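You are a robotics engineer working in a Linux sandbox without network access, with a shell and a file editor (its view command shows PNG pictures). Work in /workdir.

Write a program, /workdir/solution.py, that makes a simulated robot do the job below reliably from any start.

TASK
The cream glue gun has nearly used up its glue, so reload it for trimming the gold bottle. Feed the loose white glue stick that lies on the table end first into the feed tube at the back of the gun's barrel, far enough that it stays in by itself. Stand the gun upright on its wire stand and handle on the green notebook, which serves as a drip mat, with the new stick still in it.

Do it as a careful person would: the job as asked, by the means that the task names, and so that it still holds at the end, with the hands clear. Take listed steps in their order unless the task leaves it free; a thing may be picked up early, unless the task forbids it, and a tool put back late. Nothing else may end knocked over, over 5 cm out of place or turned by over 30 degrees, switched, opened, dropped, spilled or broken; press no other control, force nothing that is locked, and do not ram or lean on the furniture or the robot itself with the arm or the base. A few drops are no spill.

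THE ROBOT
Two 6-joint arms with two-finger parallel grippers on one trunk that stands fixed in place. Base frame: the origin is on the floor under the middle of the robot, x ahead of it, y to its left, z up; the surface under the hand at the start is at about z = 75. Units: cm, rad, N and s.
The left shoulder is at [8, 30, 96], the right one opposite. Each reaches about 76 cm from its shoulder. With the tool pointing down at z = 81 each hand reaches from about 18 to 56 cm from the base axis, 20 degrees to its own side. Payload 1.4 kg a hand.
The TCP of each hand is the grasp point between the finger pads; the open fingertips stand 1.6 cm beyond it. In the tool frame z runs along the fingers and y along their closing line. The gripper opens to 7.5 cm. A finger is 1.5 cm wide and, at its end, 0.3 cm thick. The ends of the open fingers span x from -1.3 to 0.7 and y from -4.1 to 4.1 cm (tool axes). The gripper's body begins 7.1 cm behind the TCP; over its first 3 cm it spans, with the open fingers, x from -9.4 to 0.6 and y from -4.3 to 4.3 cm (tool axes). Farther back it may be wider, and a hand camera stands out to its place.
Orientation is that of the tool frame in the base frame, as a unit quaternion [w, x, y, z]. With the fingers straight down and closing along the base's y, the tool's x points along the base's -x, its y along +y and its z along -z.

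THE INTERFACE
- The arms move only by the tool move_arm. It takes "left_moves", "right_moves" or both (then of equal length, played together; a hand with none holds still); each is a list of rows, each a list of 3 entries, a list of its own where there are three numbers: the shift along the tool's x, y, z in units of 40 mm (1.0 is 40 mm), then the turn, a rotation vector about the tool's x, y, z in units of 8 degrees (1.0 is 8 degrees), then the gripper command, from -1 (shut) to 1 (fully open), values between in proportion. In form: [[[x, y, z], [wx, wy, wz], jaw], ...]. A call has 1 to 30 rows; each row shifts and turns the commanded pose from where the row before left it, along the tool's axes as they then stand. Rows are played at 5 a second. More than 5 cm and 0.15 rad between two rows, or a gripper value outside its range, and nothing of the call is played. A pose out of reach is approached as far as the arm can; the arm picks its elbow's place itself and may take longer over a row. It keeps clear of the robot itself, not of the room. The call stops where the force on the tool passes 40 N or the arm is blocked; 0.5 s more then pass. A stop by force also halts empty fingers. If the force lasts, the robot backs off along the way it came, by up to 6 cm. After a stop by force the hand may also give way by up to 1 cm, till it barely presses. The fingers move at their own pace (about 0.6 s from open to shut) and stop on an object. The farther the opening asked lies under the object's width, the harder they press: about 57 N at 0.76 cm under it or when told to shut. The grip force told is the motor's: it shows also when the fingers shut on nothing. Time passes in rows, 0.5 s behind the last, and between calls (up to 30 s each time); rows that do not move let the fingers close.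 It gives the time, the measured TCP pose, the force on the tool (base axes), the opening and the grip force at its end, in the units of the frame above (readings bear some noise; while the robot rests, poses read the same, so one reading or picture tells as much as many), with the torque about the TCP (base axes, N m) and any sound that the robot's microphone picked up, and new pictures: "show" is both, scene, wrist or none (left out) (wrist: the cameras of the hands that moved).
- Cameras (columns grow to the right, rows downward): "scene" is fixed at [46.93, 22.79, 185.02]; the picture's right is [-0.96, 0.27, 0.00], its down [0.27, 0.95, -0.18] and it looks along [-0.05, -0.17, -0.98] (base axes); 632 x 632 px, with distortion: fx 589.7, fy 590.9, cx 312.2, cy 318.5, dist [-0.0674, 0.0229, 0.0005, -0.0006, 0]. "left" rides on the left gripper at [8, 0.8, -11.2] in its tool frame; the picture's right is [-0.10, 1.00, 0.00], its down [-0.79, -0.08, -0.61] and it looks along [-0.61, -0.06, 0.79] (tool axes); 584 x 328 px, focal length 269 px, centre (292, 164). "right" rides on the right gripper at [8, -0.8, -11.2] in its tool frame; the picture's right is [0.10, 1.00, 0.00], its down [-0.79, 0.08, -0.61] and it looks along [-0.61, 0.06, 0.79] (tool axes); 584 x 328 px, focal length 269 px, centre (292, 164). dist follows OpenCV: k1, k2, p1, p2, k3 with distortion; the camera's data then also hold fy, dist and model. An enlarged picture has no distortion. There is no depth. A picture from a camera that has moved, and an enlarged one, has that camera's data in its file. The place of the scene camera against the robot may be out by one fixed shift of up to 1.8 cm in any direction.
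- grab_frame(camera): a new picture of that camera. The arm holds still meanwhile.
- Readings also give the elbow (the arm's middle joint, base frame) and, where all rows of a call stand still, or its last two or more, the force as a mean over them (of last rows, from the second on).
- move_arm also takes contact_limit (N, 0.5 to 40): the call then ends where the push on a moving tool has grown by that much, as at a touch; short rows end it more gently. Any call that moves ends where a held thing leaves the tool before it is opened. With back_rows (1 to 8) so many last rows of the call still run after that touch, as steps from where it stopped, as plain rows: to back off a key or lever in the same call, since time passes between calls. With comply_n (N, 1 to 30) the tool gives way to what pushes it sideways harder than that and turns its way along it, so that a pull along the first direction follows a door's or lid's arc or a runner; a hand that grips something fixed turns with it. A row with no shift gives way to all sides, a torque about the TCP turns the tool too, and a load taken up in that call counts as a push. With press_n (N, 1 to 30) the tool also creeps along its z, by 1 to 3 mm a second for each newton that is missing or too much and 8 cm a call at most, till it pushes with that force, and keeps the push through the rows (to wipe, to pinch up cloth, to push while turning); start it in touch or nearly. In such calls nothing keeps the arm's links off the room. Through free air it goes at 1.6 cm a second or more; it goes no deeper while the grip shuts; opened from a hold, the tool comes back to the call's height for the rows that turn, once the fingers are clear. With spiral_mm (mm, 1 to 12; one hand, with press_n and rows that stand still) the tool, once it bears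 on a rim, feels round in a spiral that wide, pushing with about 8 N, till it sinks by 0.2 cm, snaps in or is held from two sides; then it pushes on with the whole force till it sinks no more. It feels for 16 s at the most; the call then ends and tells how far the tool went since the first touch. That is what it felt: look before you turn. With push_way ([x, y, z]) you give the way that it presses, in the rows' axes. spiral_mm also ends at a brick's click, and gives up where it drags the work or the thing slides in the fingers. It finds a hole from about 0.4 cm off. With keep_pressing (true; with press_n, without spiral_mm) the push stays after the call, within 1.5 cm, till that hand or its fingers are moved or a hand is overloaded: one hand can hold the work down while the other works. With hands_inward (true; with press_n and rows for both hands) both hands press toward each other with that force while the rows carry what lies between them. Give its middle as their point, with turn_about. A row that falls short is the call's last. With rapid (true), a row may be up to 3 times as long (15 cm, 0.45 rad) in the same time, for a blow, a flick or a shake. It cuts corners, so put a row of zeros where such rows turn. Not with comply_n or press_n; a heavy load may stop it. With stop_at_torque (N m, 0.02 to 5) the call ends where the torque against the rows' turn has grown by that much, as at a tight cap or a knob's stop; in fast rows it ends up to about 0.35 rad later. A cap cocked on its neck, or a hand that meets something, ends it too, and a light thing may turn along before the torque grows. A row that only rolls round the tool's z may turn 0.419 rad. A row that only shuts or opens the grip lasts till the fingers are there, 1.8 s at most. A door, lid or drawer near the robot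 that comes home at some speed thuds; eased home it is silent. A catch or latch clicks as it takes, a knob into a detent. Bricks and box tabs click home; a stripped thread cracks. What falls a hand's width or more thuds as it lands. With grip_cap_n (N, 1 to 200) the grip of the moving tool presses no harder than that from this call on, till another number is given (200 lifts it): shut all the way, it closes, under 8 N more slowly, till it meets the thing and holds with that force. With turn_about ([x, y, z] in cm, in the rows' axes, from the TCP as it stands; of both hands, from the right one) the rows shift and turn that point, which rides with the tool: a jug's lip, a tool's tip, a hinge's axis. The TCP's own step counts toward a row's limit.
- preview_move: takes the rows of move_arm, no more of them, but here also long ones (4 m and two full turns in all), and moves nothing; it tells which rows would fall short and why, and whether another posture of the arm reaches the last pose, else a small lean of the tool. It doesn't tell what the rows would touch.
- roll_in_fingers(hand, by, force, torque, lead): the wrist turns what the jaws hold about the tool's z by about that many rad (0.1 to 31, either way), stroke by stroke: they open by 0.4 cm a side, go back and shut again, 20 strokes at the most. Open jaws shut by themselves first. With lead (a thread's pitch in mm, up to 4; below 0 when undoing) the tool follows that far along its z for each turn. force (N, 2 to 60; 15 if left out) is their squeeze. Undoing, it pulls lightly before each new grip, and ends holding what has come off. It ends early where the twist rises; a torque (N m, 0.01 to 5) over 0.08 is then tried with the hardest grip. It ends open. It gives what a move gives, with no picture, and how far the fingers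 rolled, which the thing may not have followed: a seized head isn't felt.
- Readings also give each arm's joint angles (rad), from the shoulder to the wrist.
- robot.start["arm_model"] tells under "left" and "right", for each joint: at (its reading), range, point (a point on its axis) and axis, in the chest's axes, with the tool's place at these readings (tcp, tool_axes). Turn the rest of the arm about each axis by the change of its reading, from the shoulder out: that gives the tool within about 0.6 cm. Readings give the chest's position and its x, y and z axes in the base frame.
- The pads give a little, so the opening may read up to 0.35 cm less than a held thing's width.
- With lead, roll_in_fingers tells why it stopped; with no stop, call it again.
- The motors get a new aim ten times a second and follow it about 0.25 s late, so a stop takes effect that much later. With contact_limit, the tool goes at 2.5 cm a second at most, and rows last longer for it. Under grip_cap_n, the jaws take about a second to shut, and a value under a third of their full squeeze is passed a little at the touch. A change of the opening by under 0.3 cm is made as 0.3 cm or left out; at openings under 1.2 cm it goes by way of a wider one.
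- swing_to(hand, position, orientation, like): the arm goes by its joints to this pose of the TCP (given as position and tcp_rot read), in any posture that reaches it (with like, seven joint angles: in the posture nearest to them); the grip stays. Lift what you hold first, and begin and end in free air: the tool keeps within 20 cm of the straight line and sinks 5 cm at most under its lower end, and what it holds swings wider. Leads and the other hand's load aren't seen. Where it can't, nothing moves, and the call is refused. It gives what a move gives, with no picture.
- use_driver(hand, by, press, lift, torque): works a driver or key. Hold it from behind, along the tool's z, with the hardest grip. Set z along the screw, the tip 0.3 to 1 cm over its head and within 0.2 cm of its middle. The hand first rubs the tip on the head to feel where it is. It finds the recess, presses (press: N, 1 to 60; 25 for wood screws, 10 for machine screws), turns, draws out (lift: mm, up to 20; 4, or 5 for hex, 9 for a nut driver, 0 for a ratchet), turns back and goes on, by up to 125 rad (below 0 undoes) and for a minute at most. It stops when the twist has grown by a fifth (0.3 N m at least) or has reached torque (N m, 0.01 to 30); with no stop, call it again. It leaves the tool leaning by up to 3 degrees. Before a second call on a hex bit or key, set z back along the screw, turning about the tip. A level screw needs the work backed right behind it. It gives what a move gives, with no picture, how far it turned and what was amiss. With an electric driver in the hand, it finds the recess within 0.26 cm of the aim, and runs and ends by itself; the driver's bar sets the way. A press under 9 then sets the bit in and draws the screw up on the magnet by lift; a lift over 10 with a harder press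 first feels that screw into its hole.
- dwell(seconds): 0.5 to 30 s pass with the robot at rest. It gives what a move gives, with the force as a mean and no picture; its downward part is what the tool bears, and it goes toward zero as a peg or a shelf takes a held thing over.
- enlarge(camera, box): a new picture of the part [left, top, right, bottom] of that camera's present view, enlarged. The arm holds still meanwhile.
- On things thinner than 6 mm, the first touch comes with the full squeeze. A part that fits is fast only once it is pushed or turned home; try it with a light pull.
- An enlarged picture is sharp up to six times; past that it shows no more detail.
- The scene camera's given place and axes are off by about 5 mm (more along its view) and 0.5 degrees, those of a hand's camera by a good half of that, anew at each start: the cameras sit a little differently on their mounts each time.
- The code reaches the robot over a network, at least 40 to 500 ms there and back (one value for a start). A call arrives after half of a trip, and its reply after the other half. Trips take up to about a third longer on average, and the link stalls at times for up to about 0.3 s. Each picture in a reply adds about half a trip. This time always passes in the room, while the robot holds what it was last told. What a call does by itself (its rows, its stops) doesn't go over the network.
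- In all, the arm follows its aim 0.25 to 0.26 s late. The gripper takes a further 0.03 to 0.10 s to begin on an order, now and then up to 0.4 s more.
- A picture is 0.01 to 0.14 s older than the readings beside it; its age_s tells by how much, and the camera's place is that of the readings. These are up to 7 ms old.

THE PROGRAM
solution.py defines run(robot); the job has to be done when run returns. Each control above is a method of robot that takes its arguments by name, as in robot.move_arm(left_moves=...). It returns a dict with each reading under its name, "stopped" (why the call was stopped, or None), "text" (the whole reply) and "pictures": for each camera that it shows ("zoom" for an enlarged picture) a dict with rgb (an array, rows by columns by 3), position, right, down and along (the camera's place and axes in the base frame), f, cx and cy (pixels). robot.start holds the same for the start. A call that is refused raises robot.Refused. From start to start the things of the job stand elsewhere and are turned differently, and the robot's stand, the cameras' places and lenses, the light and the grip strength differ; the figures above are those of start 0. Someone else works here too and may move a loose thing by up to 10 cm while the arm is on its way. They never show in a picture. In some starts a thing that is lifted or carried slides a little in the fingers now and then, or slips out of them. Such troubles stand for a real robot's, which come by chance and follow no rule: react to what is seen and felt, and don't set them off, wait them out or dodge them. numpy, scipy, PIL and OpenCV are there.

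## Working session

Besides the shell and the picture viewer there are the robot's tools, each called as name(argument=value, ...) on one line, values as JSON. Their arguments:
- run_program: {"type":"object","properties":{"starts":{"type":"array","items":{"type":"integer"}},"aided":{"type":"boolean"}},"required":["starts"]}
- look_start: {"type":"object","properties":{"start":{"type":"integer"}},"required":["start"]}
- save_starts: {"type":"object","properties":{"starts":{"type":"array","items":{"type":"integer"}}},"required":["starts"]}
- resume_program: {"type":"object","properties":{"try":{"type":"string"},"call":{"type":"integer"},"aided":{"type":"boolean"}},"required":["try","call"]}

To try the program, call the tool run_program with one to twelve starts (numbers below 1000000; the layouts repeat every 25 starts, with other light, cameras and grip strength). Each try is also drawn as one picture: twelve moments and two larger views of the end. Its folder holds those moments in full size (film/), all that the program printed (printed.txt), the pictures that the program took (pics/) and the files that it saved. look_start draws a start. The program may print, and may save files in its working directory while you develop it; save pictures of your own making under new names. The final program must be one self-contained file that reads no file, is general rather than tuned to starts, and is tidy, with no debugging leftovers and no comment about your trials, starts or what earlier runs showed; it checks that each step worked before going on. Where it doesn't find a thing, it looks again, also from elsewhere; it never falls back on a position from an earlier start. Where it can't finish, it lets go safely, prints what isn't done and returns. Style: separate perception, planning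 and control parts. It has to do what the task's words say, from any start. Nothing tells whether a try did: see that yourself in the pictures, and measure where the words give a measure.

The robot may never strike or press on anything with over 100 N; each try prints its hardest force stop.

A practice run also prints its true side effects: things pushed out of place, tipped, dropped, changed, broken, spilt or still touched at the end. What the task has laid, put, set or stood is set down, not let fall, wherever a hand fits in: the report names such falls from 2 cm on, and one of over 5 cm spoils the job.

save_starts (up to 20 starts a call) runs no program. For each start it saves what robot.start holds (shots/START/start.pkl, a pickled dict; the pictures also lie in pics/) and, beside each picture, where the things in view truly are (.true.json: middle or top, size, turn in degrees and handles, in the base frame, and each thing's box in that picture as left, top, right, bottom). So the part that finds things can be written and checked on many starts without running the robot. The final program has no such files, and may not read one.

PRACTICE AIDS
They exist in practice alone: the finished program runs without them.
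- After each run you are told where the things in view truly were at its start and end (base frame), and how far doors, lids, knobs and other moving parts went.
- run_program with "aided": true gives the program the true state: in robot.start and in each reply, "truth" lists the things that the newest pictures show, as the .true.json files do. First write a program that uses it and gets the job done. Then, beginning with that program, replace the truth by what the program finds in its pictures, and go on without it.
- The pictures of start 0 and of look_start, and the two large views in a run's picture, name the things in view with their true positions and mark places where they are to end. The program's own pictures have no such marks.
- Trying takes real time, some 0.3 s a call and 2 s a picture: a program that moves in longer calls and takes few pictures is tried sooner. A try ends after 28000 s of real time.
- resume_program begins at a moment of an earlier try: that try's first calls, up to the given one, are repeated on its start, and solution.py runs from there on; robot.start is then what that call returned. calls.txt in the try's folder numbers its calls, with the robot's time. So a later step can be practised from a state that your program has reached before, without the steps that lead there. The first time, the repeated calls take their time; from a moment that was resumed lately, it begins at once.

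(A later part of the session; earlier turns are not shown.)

```bash
cd /workdir; export OMP_NUM_THREADS=1; python3 dev/topview.py 038 all 412 413 414 415 416 417 418 419 420 421 422 423; cut -c1-130 runs/038_start419/calls.txt | awk 'NR<=240' | cut -c1-60 | paste - - - - | head -70
```

```text
412 /134_scene.png 116
413 /162_scene.png 142
414 /138_scene.png 120
415 /179_scene.png 157
416 /139_scene.png 120
417 /127_scene.png 110
418 /137_scene.png 119
419 /350_scene.png 316
420 /137_scene.png 119
421 /157_scene.png 137
422 /142_scene.png 118
423 /127_scene.png 112
1 0.2 s grab_frame	2 0.9 s grab_frame	3 1.6 s grab_frame	4 2.2 s grab_frame
5 5.7 s enlarge	6 6.6 s grab_frame	7 7.3 s enlarge	8 9.3 s move_arm
9 11.9 s move_arm	10 12.3 s grab_frame	11 13.0 s enlarge	12 15.1 s move_arm
13 19.1 s move_arm	14 20.4 s move_arm	15 21.6 s move_arm	16 22.0 s enlarge
17 23.9 s move_arm	18 25.1 s move_arm	19 25.5 s enlarge	20 27.9 s move_arm
21 29.1 s move_arm	22 30.2 s move_arm	23 31.4 s move_arm	24 31.8 s enlarge
25 33.9 s move_arm	26 35.6 s move_arm	27 36.0 s enlarge	28 37.5 s move_arm
29 37.9 s grab_frame	30 38.6 s enlarge	31 43.0 s move_arm	32 44.9 s move_arm
33 46.1 s move_arm	34 46.5 s enlarge	35 49.0 s move_arm	36 52.8 s move_arm
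37 53.9 s move_arm	38 54.3 s grab_frame	39 55.1 s enlarge	40 59.7 s move_arm
41 61.7 s move_arm	42 62.9 s move_arm	43 63.3 s enlarge	44 64.8 s move_arm
45 65.9 s move_arm	46 66.3 s enlarge	47 68.0 s move_arm	48 69.1 s move_arm
49 70.9 s move_arm	50 71.3 s enlarge	51 78.0 s move_arm	52 80.5 s move_arm
53 82.9 s move_arm	54 84.9 s move_arm	55 86.7 s move_arm	56 89.2 s move_arm
57 92.9 s move_arm	58 94.1 s move_arm	59 94.6 s grab_frame	60 95.3 s enlarge
61 96.0 s enlarge	62 96.7 s enlarge	63 97.5 s enlarge	64 98.9 s move_arm
65 99.4 s grab_frame	66 100.1 s enlarge	67 100.8 s enlarge	68 101.6 s enlarge
69 102.3 s enlarge	70 104.9 s move_arm	71 105.3 s grab_frame	72 106.1 s enlarge
73 106.8 s enlarge	74 107.5 s enlarge	75 108.3 s enlarge	76 109.7 s move_arm
77 110.2 s grab_frame	78 110.9 s enlarge	79 111.6 s enlarge	80 112.3 s enlarge
81 113.0 s enlarge	82 115.6 s move_arm	83 116.1 s grab_frame	84 116.8 s enlarge
85 117.5 s enlarge	86 118.2 s enlarge	87 119.0 s enlarge	88 122.0 s move_arm
89 122.4 s grab_frame	90 123.1 s enlarge	91 123.8 s enlarge	92 124.5 s enlarge
93 125.3 s enlarge	94 128.1 s move_arm	95 129.3 s move_arm	96 131.1 s move_arm
97 132.8 s move_arm	98 135.4 s move_arm	99 138.1 s move_arm	100 139.7 s move_arm
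101 144.7 s move_arm	102 145.1 s grab_frame	103 149.0 s enlarge	104 149.9 s grab_frame
105 150.7 s enlarge	106 152.1 s move_arm	107 152.6 s grab_frame	108 153.3 s enlarge
109 154.0 s enlarge	110 154.7 s enlarge	111 155.5 s enlarge	112 156.9 s move_arm
113 158.1 s move_arm	114 158.5 s grab_frame	115 159.3 s enlarge	116 160.0 s enlarge
117 160.7 s enlarge	118 161.4 s enlarge	119 164.1 s move_arm	120 166.5 s move_arm
121 166.9 s grab_frame	122 167.7 s enlarge	123 168.4 s enlarge	124 169.2 s enlarge
125 169.9 s enlarge	126 171.3 s move_arm	127 171.8 s grab_frame	128 172.5 s enlarge
129 173.2 s enlarge	130 173.9 s enlarge	131 174.7 s enlarge	132 177.3 s move_arm
133 177.7 s grab_frame	134 178.5 s enlarge	135 179.2 s enlarge	136 179.9 s enlarge
137 180.6 s enlarge	138 183.6 s move_arm	139 184.1 s grab_frame	140 184.8 s enlarge
141 185.5 s enlarge	142 186.2 s enlarge	143 186.9 s enlarge	144 189.8 s move_arm
145 191.0 s move_arm	146 191.4 s grab_frame	147 192.1 s enlarge	148 192.9 s enlarge
149 193.6 s enlarge	150 194.4 s enlarge	151 197.0 s move_arm	152 197.5 s grab_frame
153 198.2 s enlarge	154 198.9 s enlarge	155 199.6 s enlarge	156 200.4 s enlarge
157 203.4 s move_arm	158 203.8 s grab_frame	159 204.6 s enlarge	160 205.3 s enlarge
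161 206.0 s enlarge	162 206.7 s enlarge	163 209.6 s move_arm	164 210.0 s grab_frame
165 216.7 s move_arm	166 218.2 s move_arm	167 219.4 s move_arm	168 219.9 s enlarge
169 221.8 s move_arm	170 223.0 s move_arm	171 223.4 s enlarge	172 225.7 s move_arm
173 226.8 s move_arm	174 228.0 s move_arm	175 229.1 s move_arm	176 230.3 s move_arm
177 230.7 s enlarge	178 232.8 s move_arm	179 234.5 s move_arm	180 234.9 s enlarge
181 236.6 s move_arm	182 237.0 s enlarge	183 238.6 s move_arm	184 239.1 s enlarge
185 241.3 s move_arm	186 243.0 s move_arm	187 244.5 s move_arm	188 246.1 s move_arm
189 246.5 s enlarge	190 248.5 s move_arm	191 249.7 s move_arm	192 250.1 s enlarge
193 251.8 s move_arm	194 252.9 s move_arm	195 254.0 s move_arm	196 255.2 s move_arm
197 256.3 s move_arm	198 257.5 s move_arm	199 258.6 s move_arm	200 259.8 s move_arm
201 260.9 s move_arm	202 262.9 s move_arm	203 263.4 s enlarge	204 264.8 s move_arm
205 266.4 s move_arm	206 268.9 s move_arm	207 270.7 s move_arm	208 273.6 s move_arm
209 275.0 s move_arm	210 280.1 s move_arm	211 280.6 s grab_frame	212 284.2 s enlarge
213 285.1 s grab_frame	214 285.8 s enlarge	215 287.2 s move_arm	216 287.6 s grab_frame
217 288.4 s enlarge	218 290.1 s move_arm	219 290.5 s grab_frame	220 291.2 s enlarge
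221 295.8 s move_arm	222 297.7 s move_arm	223 298.9 s move_arm	224 299.3 s enlarge
225 300.8 s move_arm	226 301.9 s move_arm	227 302.4 s enlarge	228 303.9 s move_arm
229 305.0 s move_arm	230 306.9 s move_arm	231 307.4 s enlarge	232 309.4 s move_arm
233 310.8 s move_arm	234 311.2 s enlarge	235 313.8 s move_arm	236 317.5 s move_arm
237 322.1 s move_arm	238 323.5 s move_arm	239 324.6 s move_arm	240 325.1 s enlarge
```

View /workdir/pics/all.png

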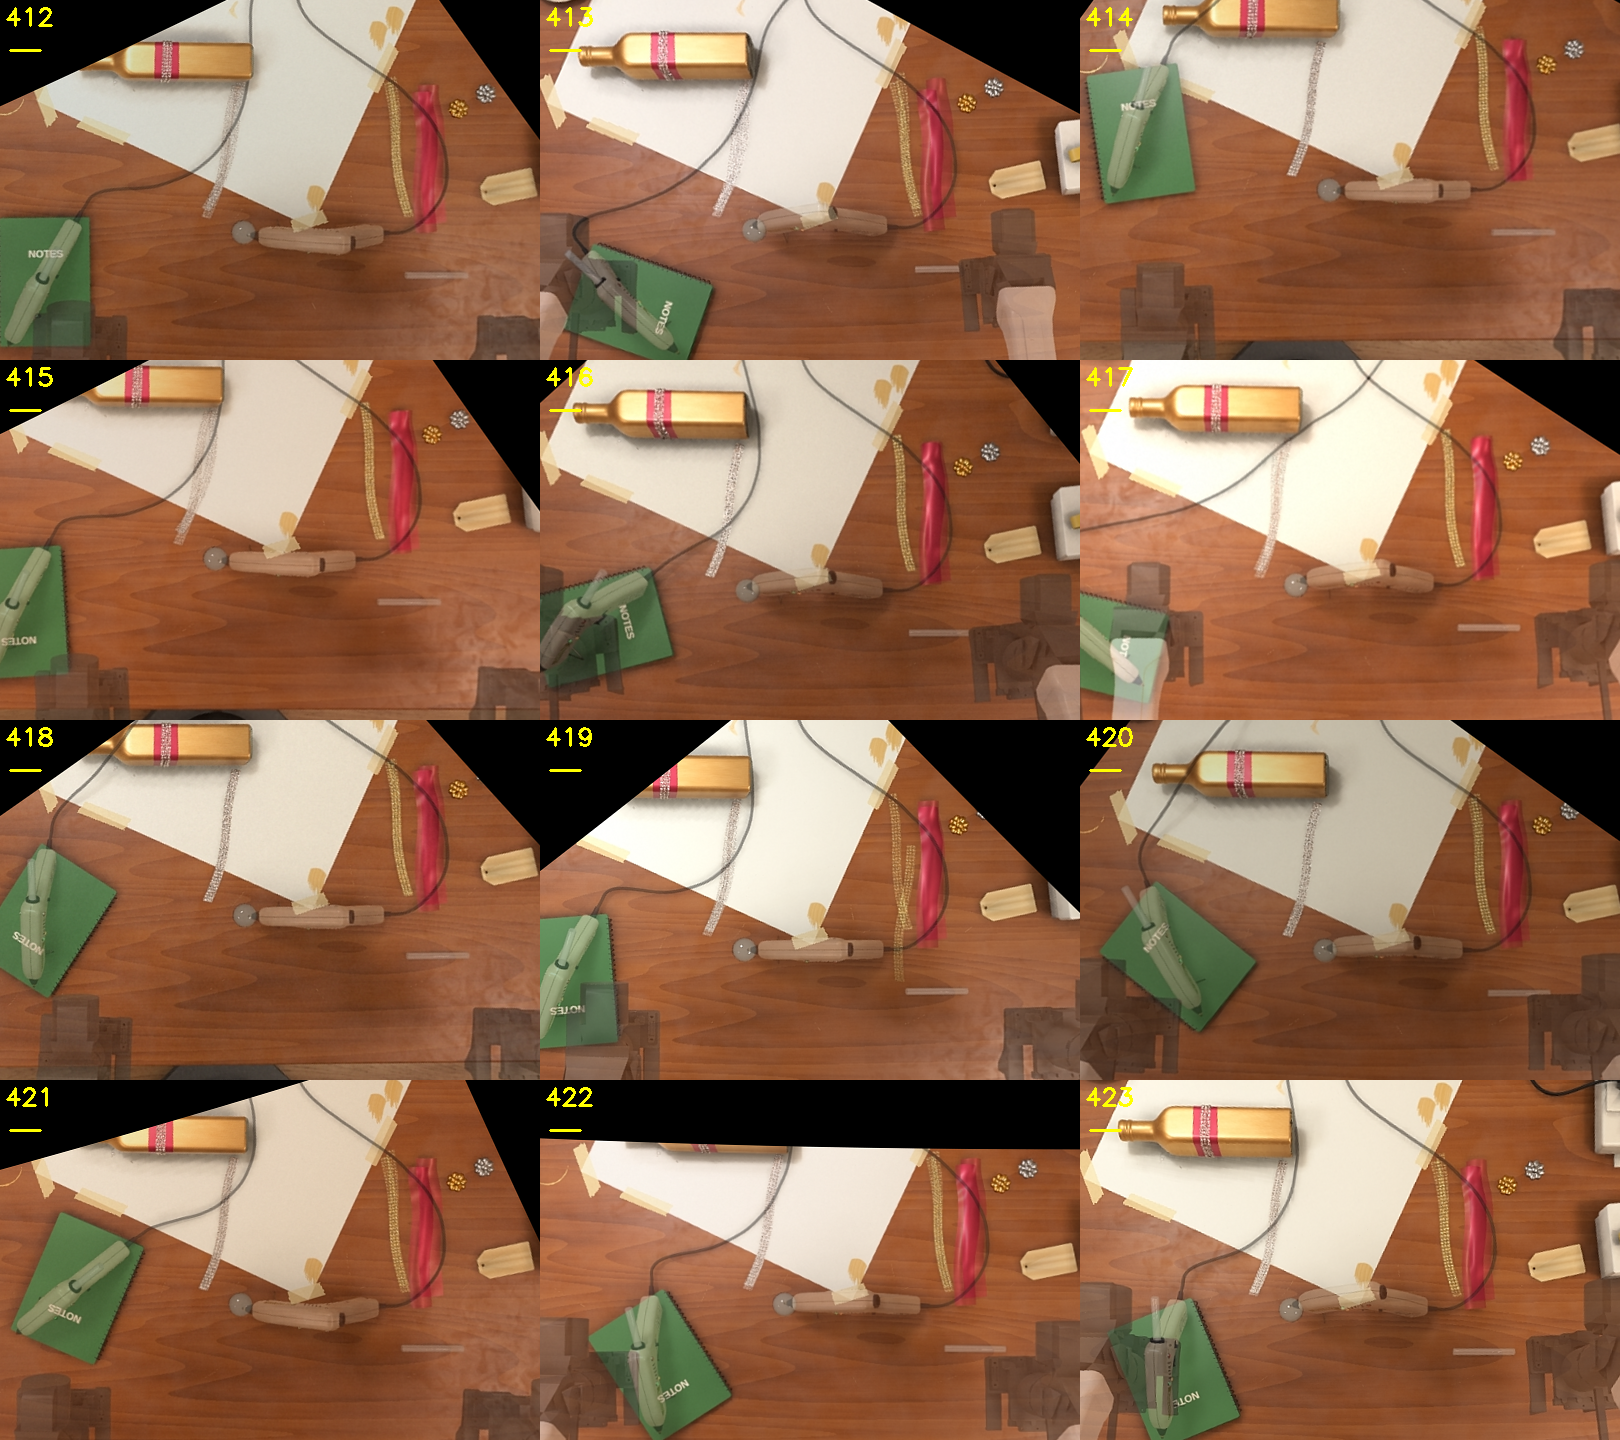

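View /workdir/runs/038_start419/film.png

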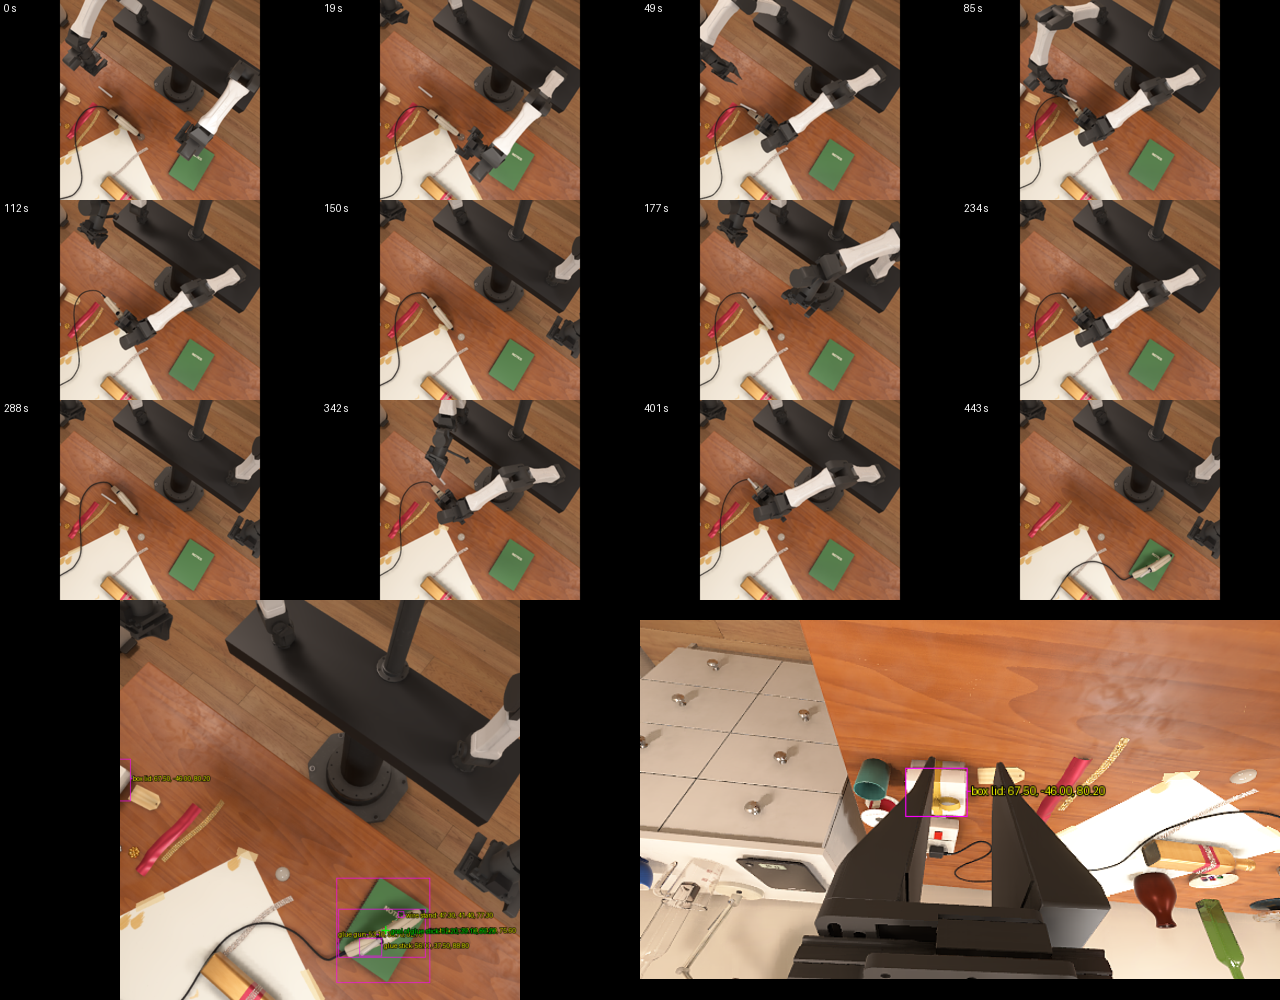

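View /workdir/runs/038_start415/film.png

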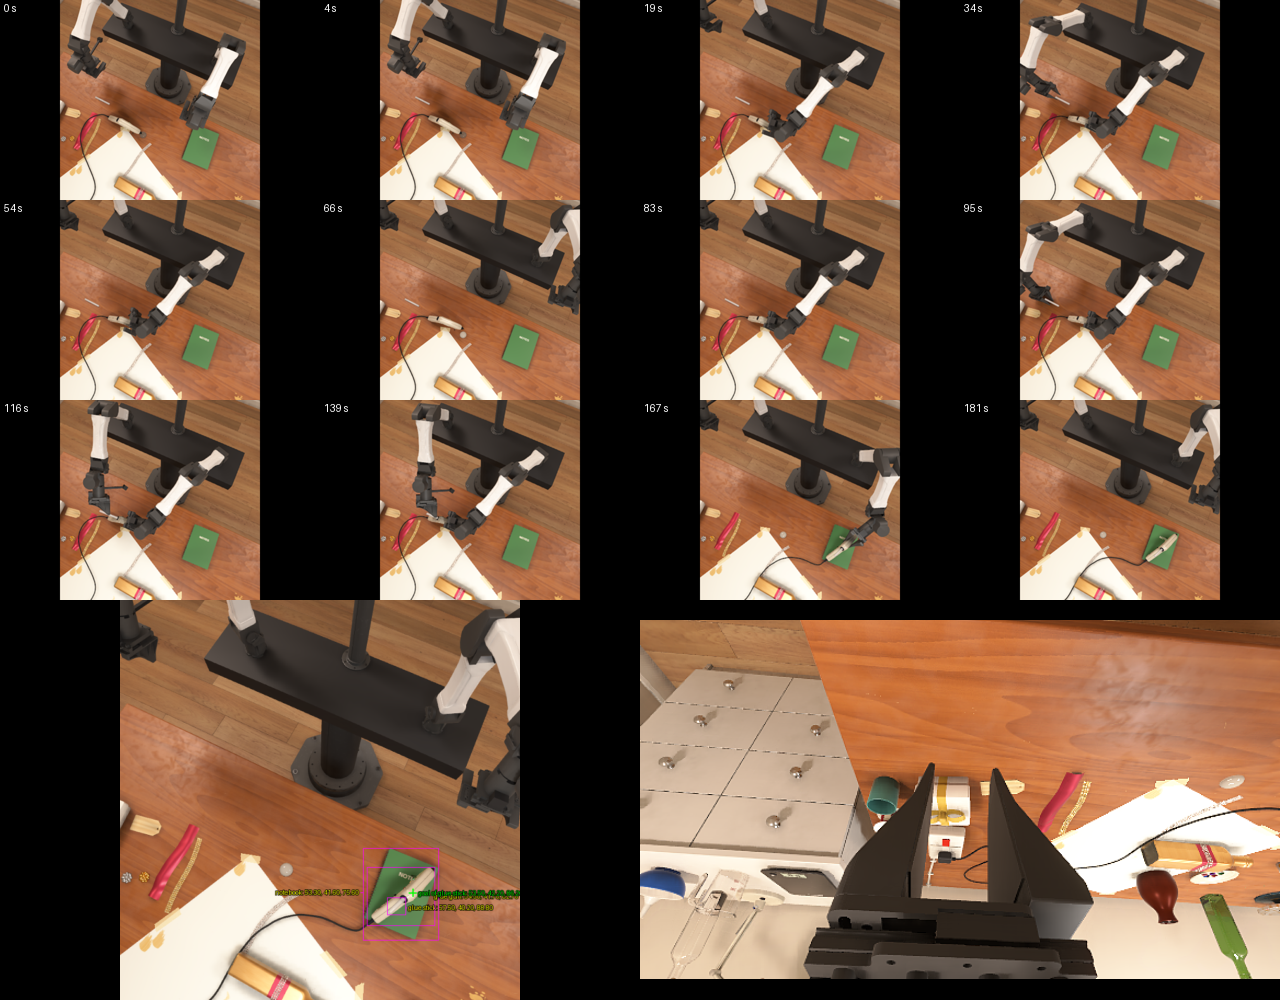

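```bash
cd /workdir; wc -l solution.py src/*; ls runs/038_start419/pics/*.png | xargs -n1 basename | tr '\n' ' '; echo; ls runs/038_start415/pics/*.png | xargs -n1 basename | tr '\n' ' '; sed -n 28,60p runs/038_start415/calls.txt | paste - - - -
```

```text
  1870 solution.py
   110 src/a_geometry.py
   148 src/b_shapes.py
   253 src/c_track.py
   234 src/d1_find.py
   165 src/d2_feed.py
    93 src/e_arm.py
   176 src/f_plan.py
   173 src/g_control.py
   541 src/h_job.py
  3763 total
000_left.png 000_right.png 000_scene.png 001_scene.png 002_left.png 003_right.png 004_scene.png 005_zoom.png 006_scene.png 007_zoom.png 011_scene.png 012_zoom.png 018_zoom.png 022_zoom.png 028_zoom.png 032_zoom.png 034_scene.png 035_zoom.png 040_zoom.png 045_scene.png 046_zoom.png 051_zoom.png 055_zoom.png 060_zoom.png 072_scene.png 073_zoom.png 074_zoom.png 075_zoom.png 076_zoom.png 078_scene.png 079_zoom.png 080_zoom.png 081_zoom.png 082_zoom.png 085_scene.png 086_zoom.png 087_zoom.png 088_zoom.png 089_zoom.png 091_right.png 092_zoom.png 093_zoom.png 095_zoom.png 096_zoom.png 098_right.png 099_zoom.png 100_zoom.png 102_zoom.png 103_zoom.png 105_right.png 106_zoom.png 107_zoom.png 109_zoom.png 110_zoom.png 121_scene.png 122_zoom.png 123_scene.png 124_zoom.png 126_scene.png 127_zoom.png 128_zoom.png 129_zoom.png 130_zoom.png 133_scene.png 134_zoom.png 135_zoom.png 136_zoom.png 137_zoom.png 140_scene.png 141_zoom.png 142_zoom.png 143_zoom.png 144_zoom.png 146_left.png 147_zoom.png 148_zoom.png 149_zoom.png 150_zoom.png 153_left.png 154_zoom.png 155_zoom.png 156_zoom.png 157_zoom.png 159_left.png 160_zoom.png 161_zoom.png 162_zoom.png 163_zoom.png 167_right.png 168_zoom.png 169_zoom.png 170_zoom.png 171_zoom.png 174_right.png 175_zoom.png 176_zoom.png 177_zoom.png 178_zoom.png 180_right.png 181_zoom.png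 182_zoom.png 183_zoom.png 184_zoom.png 187_scene.png 191_zoom.png 195_zoom.png 201_zoom.png 205_zoom.png 207_zoom.png 209_zoom.png 214_zoom.png 218_zoom.png 230_zoom.png 239_scene.png 240_zoom.png 241_scene.png 242_zoom.png 244_scene.png 245_zoom.png 247_scene.png 248_zoom.png 252_zoom.png 255_zoom.png 260_zoom.png 263_zoom.png 270_zoom.png 272_zoom.png 276_zoom.png 279_zoom.png 284_zoom.png 285_zoom.png 288_zoom.png 289_zoom.png 291_zoom.png 292_zoom.png 296_zoom.png 297_zoom.png 307_zoom.png 308_zoom.png 311_zoom.png 312_zoom.png 318_zoom.png 319_zoom.png 321_zoom.png 327_zoom.png 329_zoom.png 330_zoom.png 340_zoom.png 341_zoom.png 348_zoom.png 349_zoom.png 350_scene.png 351_zoom.png 
000_left.png 000_right.png 000_scene.png 001_scene.png 002_left.png 003_right.png 004_scene.png 005_zoom.png 006_scene.png 007_zoom.png 010_scene.png 011_zoom.png 017_zoom.png 020_zoom.png 027_zoom.png 031_zoom.png 033_zoom.png 035_scene.png 036_zoom.png 041_zoom.png 044_zoom.png 059_scene.png 060_zoom.png 061_scene.png 062_zoom.png 064_scene.png 065_zoom.png 070_zoom.png 073_zoom.png 077_zoom.png 080_zoom.png 083_scene.png 084_zoom.png 089_zoom.png 093_zoom.png 097_zoom.png 100_zoom.png 106_zoom.png 107_zoom.png 111_zoom.png 112_zoom.png 114_zoom.png 115_zoom.png 119_zoom.png 120_zoom.png 128_zoom.png 129_zoom.png 131_zoom.png 132_zoom.png 135_zoom.png 136_zoom.png 144_zoom.png 145_zoom.png 149_zoom.png 155_zoom.png 157_zoom.png 158_zoom.png 168_zoom.png 169_zoom.png 177_zoom.png 178_zoom.png 179_scene.png 180_zoom.png 28 25.8 s enlarge	29 27.0 s move_arm	30 27.1 s enlarge	31 28.0 s move_arm
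32 28.2 s grab_frame	33 28.4 s enlarge	34 32.2 s move_arm	35 33.8 s move_arm
36 34.6 s move_arm	37 34.8 s enlarge	38 36.1 s move_arm	39 37.0 s move_arm
40 37.1 s enlarge	41 39.4 s move_arm	42 40.6 s move_arm	43 43.1 s move_arm
44 48.5 s move_arm	45 50.8 s move_arm	46 52.2 s move_arm	47 54.0 s move_arm
48 56.5 s move_arm	49 57.7 s move_arm	50 62.5 s move_arm	51 62.6 s grab_frame
52 65.7 s enlarge	53 66.0 s grab_frame	54 66.3 s enlarge	55 67.2 s move_arm
56 67.4 s grab_frame	57 67.6 s enlarge	58 72.1 s move_arm	59 73.2 s move_arm
60 74.0 s move_arm			
```

```bash
cd /workdir; grep -n "^class \|^def \|^# ---\|^# ===\|    def " solution.py | cut -c1-150
```

```text
23:class Trouble(Exception):
27:# ======================================================================================
29:# ======================================================================================
31:def unit(v):
36:def turn(vector):
41:def turn_vector(matrix):
45:def turn_between(a, b):
52:def axes_from(z, x):
59:def wrapped(angle, period=2 * np.pi):
63:class Pose:
66:    def __init__(self, p, R=np.eye(3)):
71:    def level(cls, x, y, z, yaw):
74:    def __call__(self, points):
77:    def __matmul__(self, other):
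80:    def inverse(self):
83:    def shifted(self, shift):
86:    def turned(self, vector, about=None):
91:    def toward(self, other, share):
95:    def distance(self, other):
98:    def angle(self, other):
102:    def yaw(self):
107:    def tilt(self):
111:# ======================================================================================
113:# ======================================================================================
115:class Part:
118:    def __init__(self, colour, points):
124:    def hides(self, eye, points, grown=0.0):
134:    def clearance(self, points):
139:def ring(centre, axis, radius, count=32):
145:def rib(top_y, top_z, low_y, low_z, half_width, squareness):
181:def stands(gun):
185:def underside(gun):
190:def at_rest(gun, ground):
214:def gripper_points(opening):
228:class GunGrip:
239:    def hand(self):
252:def side_grip(gun, stretch, lean, roll):
259:# ======================================================================================
261:# ======================================================================================
263:class Picture:
266:    def __init__(self, data):
275:    def moved(self, motion):
281:    def project(self, points):
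293:    def scale(self, points):
297:    def shows(self, pixels, border=2):
301:def sample(image, pixels, outside=None):
312:def ramp(value, low, high):
316:def tones(rgb):
322:def greenness(tone):
328:def outline(parts, pose, picture, spacing):
363:def edge_likeness(colours, far_in, inner, outer, far_out):
379:class Outline:
382:    def __init__(self, parts, pose, picture, spacing):
390:    def edges_met(self, pose, shifts, step):
400:def steps_along(directions, reaches, step):
406:def slide_outline(parts, pose, picture, shifts, step):
416:class EdgeProbes(Outline):
421:    def __init__(self, parts, pose, picture, reach, spacing=0.3):
428:    def _measure(self, step, spacing):
436:        def colour_at(shift):
446:    def expected(self, pose):
451:    def pull(self, pose, window):
463:class Fit:
468:    def quality(self, picture=0, part=None):
472:    def evidence(self):
477:def fit_outline(parts, pose, pictures, freedom, reaches, about=(0, 0, 0), prior=None):
488:    def nudged(base, twist):
512:# ======================================================================================
514:# ======================================================================================
519:class Colours:
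522:    def __init__(self, picture):
534:def sweep(picture, marks, turns, cell, count):
562:def beside(distance, *lines):
568:def gun_guesses(picture, posture):
577:def stick_guesses(picture):
585:def book_guesses(picture):
595:def gun_from_above(picture, expected, reach=1.5, swing=0.0, lean=0.0, parts=GUN):
612:def gun_from_hand(picture, expected, reach, prior=None):
623:def lying_stick(picture, expected, reach=0.8, play=0.0):
630:def slide_to_tip(stick, pictures):
644:def is_plain_rod(picture, stick):
655:class Strip:
663:    def __init__(self, picture, tone, tube, aside, slant):
670:    def _steepness(self, blur, order):
673:    def centring(self):
678:    def band(self):
687:    def presence(self):
690:    def end(self):
701:def depth_in_tube(picture, gun):
713:def barest(picture, spots, gun):
717:    def clutter(spot):
726:def cover_evidence(picture, book):
736:def lying_book(picture, expected):
744:class FeedGauge:
750:    def __init__(self, cameras, hand, gun, held, view):
759:    def tube(self):
764:    def way(self):
768:    def tip(self):
772:    def measure(self, with_stick=True):
788:    def _fit_tube(self, scene, wrist, search):
798:    def _fit_stick(self, scene, view, search):
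820:class Eyes:
823:    def __init__(self, cameras):
826:    def _search(self, name, guesses, confirm):
834:    def find_gun(self):
835:        def ranked(picture):
842:    def find_stick(self):
845:    def find_book(self):
848:    def find_free_spots(self, gun, near):
853:    def gun_at(self, expected, camera="scene"):
859:    def stick_at(self, expected, camera="scene"):
866:    def book_at(self, expected, camera):
870:    def follow_book(self, book):
876:    def gun_ahead(self, side, expected, reach):
882:    def view_of_held_stick(self, hand, held):
887:    def held_gun(self, expected, grip, least_evidence):
896:    def stick_depth(self, gun):
902:# ======================================================================================
904:# ======================================================================================
906:class ArmModel:
912:    def __init__(self, model, chest):
932:    def forward(self, joints):
941:    def inverse(self, pose):
960:    def margin(self, *poses):
970:    def limited(self, joints):
973:    def in_reach(self, pose):
979:    def jacobian(self, joints, point):
984:    def route(self, start, goal):
995:# ======================================================================================
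997:# ======================================================================================
999:def best(options, what):
1006:def lookout(arm, place):
1014:def high_over(arm, tool):
1019:def held_stick(lean):
1026:class StickGrasp:
1031:    def tool(self, stick):
1036:def plan_stick_grasp(arm, stick, gun, obstacles, opening):
1043:    def clearance(poses):
1063:def feed_pose(tube, held, roll, tip):
1068:def feed_rolls(arm, tube, held):
1076:def plan_feed_roll(arm, tube, held):
1084:def plan_gun_swing(arm, gun, grip):
1094:def ease(arm, gun, grip):
1100:def places_at(spots, posture):
1104:def turn_cost(gun, place):
1109:def plan_righting(arm, other_arm, gun, spots):
1134:def ease_of_feeding(arm, gun):
1140:def plan_feed_place(holding_arm, feeding_arm, gun, spots):
1150:def room_on_book(book, points):
1155:def plan_stand(arm, book, heading):
1171:# ======================================================================================
1173:# ======================================================================================
1175:class Hand:
1182:    def __init__(self, robot, side):
1192:    def pose(self):
1197:    def gap(self):
1201:    def holding(self):
1204:    def rows(self, aims):
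1210:    def note(self, reading, aim):
1219:    def follow(self, poses, step=2.5, rest=0, helper=None):
1240:    def move(self, goal, step=2.5, rest=0):
1243:    def rise(self, height, step=2.5):
1246:    def park(self, place=0):
1251:    def set_opening(self, opening):
1255:    def nudge(self, goal):
1263:    def settle(self, goal, tolerance=0.2, tries=4, most_lag=4.5):
1273:    def pressing(self, aim, force, point=(0, 0, 0)):
1279:    def press(self, aim, force, point=(0, 0, 0), helper=None):
1282:    def trimmed(self, shift, point, way):
1292:    def stroke(self, aim, way, run_up=1.5):
1303:class Cameras:
1306:    def __init__(self, robot, hands):
1312:    def whole(self, name):
1315:    def viewpoints(self):
1329:    def close_up(self, name, points, border):
1344:# ======================================================================================
1346:# ======================================================================================
1348:def need(result, problem):
1354:class StickHand:
1362:    def __init__(self, hand, eyes):
1372:    def has_stick(self):
1375:    def check_hold(self):
1379:    def find(self, gun, obstacles):
1387:    def pick(self, gun, obstacles):
1403:    def _straddle(self, stick):
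1424:    def _with_tip_at(self, depth, away=0.0):
1428:    def _come_beside_mouth(self, gun, held):
1446:    def _line_up(self, gun):
1460:    def enter(self, gun):
1490:    def push(self, resting, holder):
1496:        def lean(force):
1521:    def leave_stick(self):
1530:    def regrip(self, gun, depth):
1546:    def retire(self):
1563:class GunHand:
1568:    def __init__(self, hand, eyes):
1576:    def check_hold(self):
1580:    def tool_for(self, gun):
1585:    def sight(self, ground=None, least_evidence=20):
1598:    def take(self, gun, grip):
1605:        def tool(back):
1630:    def straighten(self, ground):
1640:    def bracing(self, force):
1644:    def lift(self):
1653:    def carry_to(self, place):
1663:    def _hover(self, place):
1674:    def lower(self, place):
1692:    def shift_to(self, place):
1698:    def let_go(self):
1713:    def retire(self):
1725:# ======================================================================================
1727:# ======================================================================================
1729:class Job:
1736:    def __init__(self, robot):
1749:    def is_loaded(self):
1753:    def run(self):
1771:    def work(self):
1795:    def right_gun(self, gun):
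1804:    def other_place(self, gun):
1808:    def free_stick(self, gun):
1819:    def load(self, gun):
1843:    def stand_gun(self, book):
1864:    def fits(gun, book, least_room):
1869:def run(robot):
```

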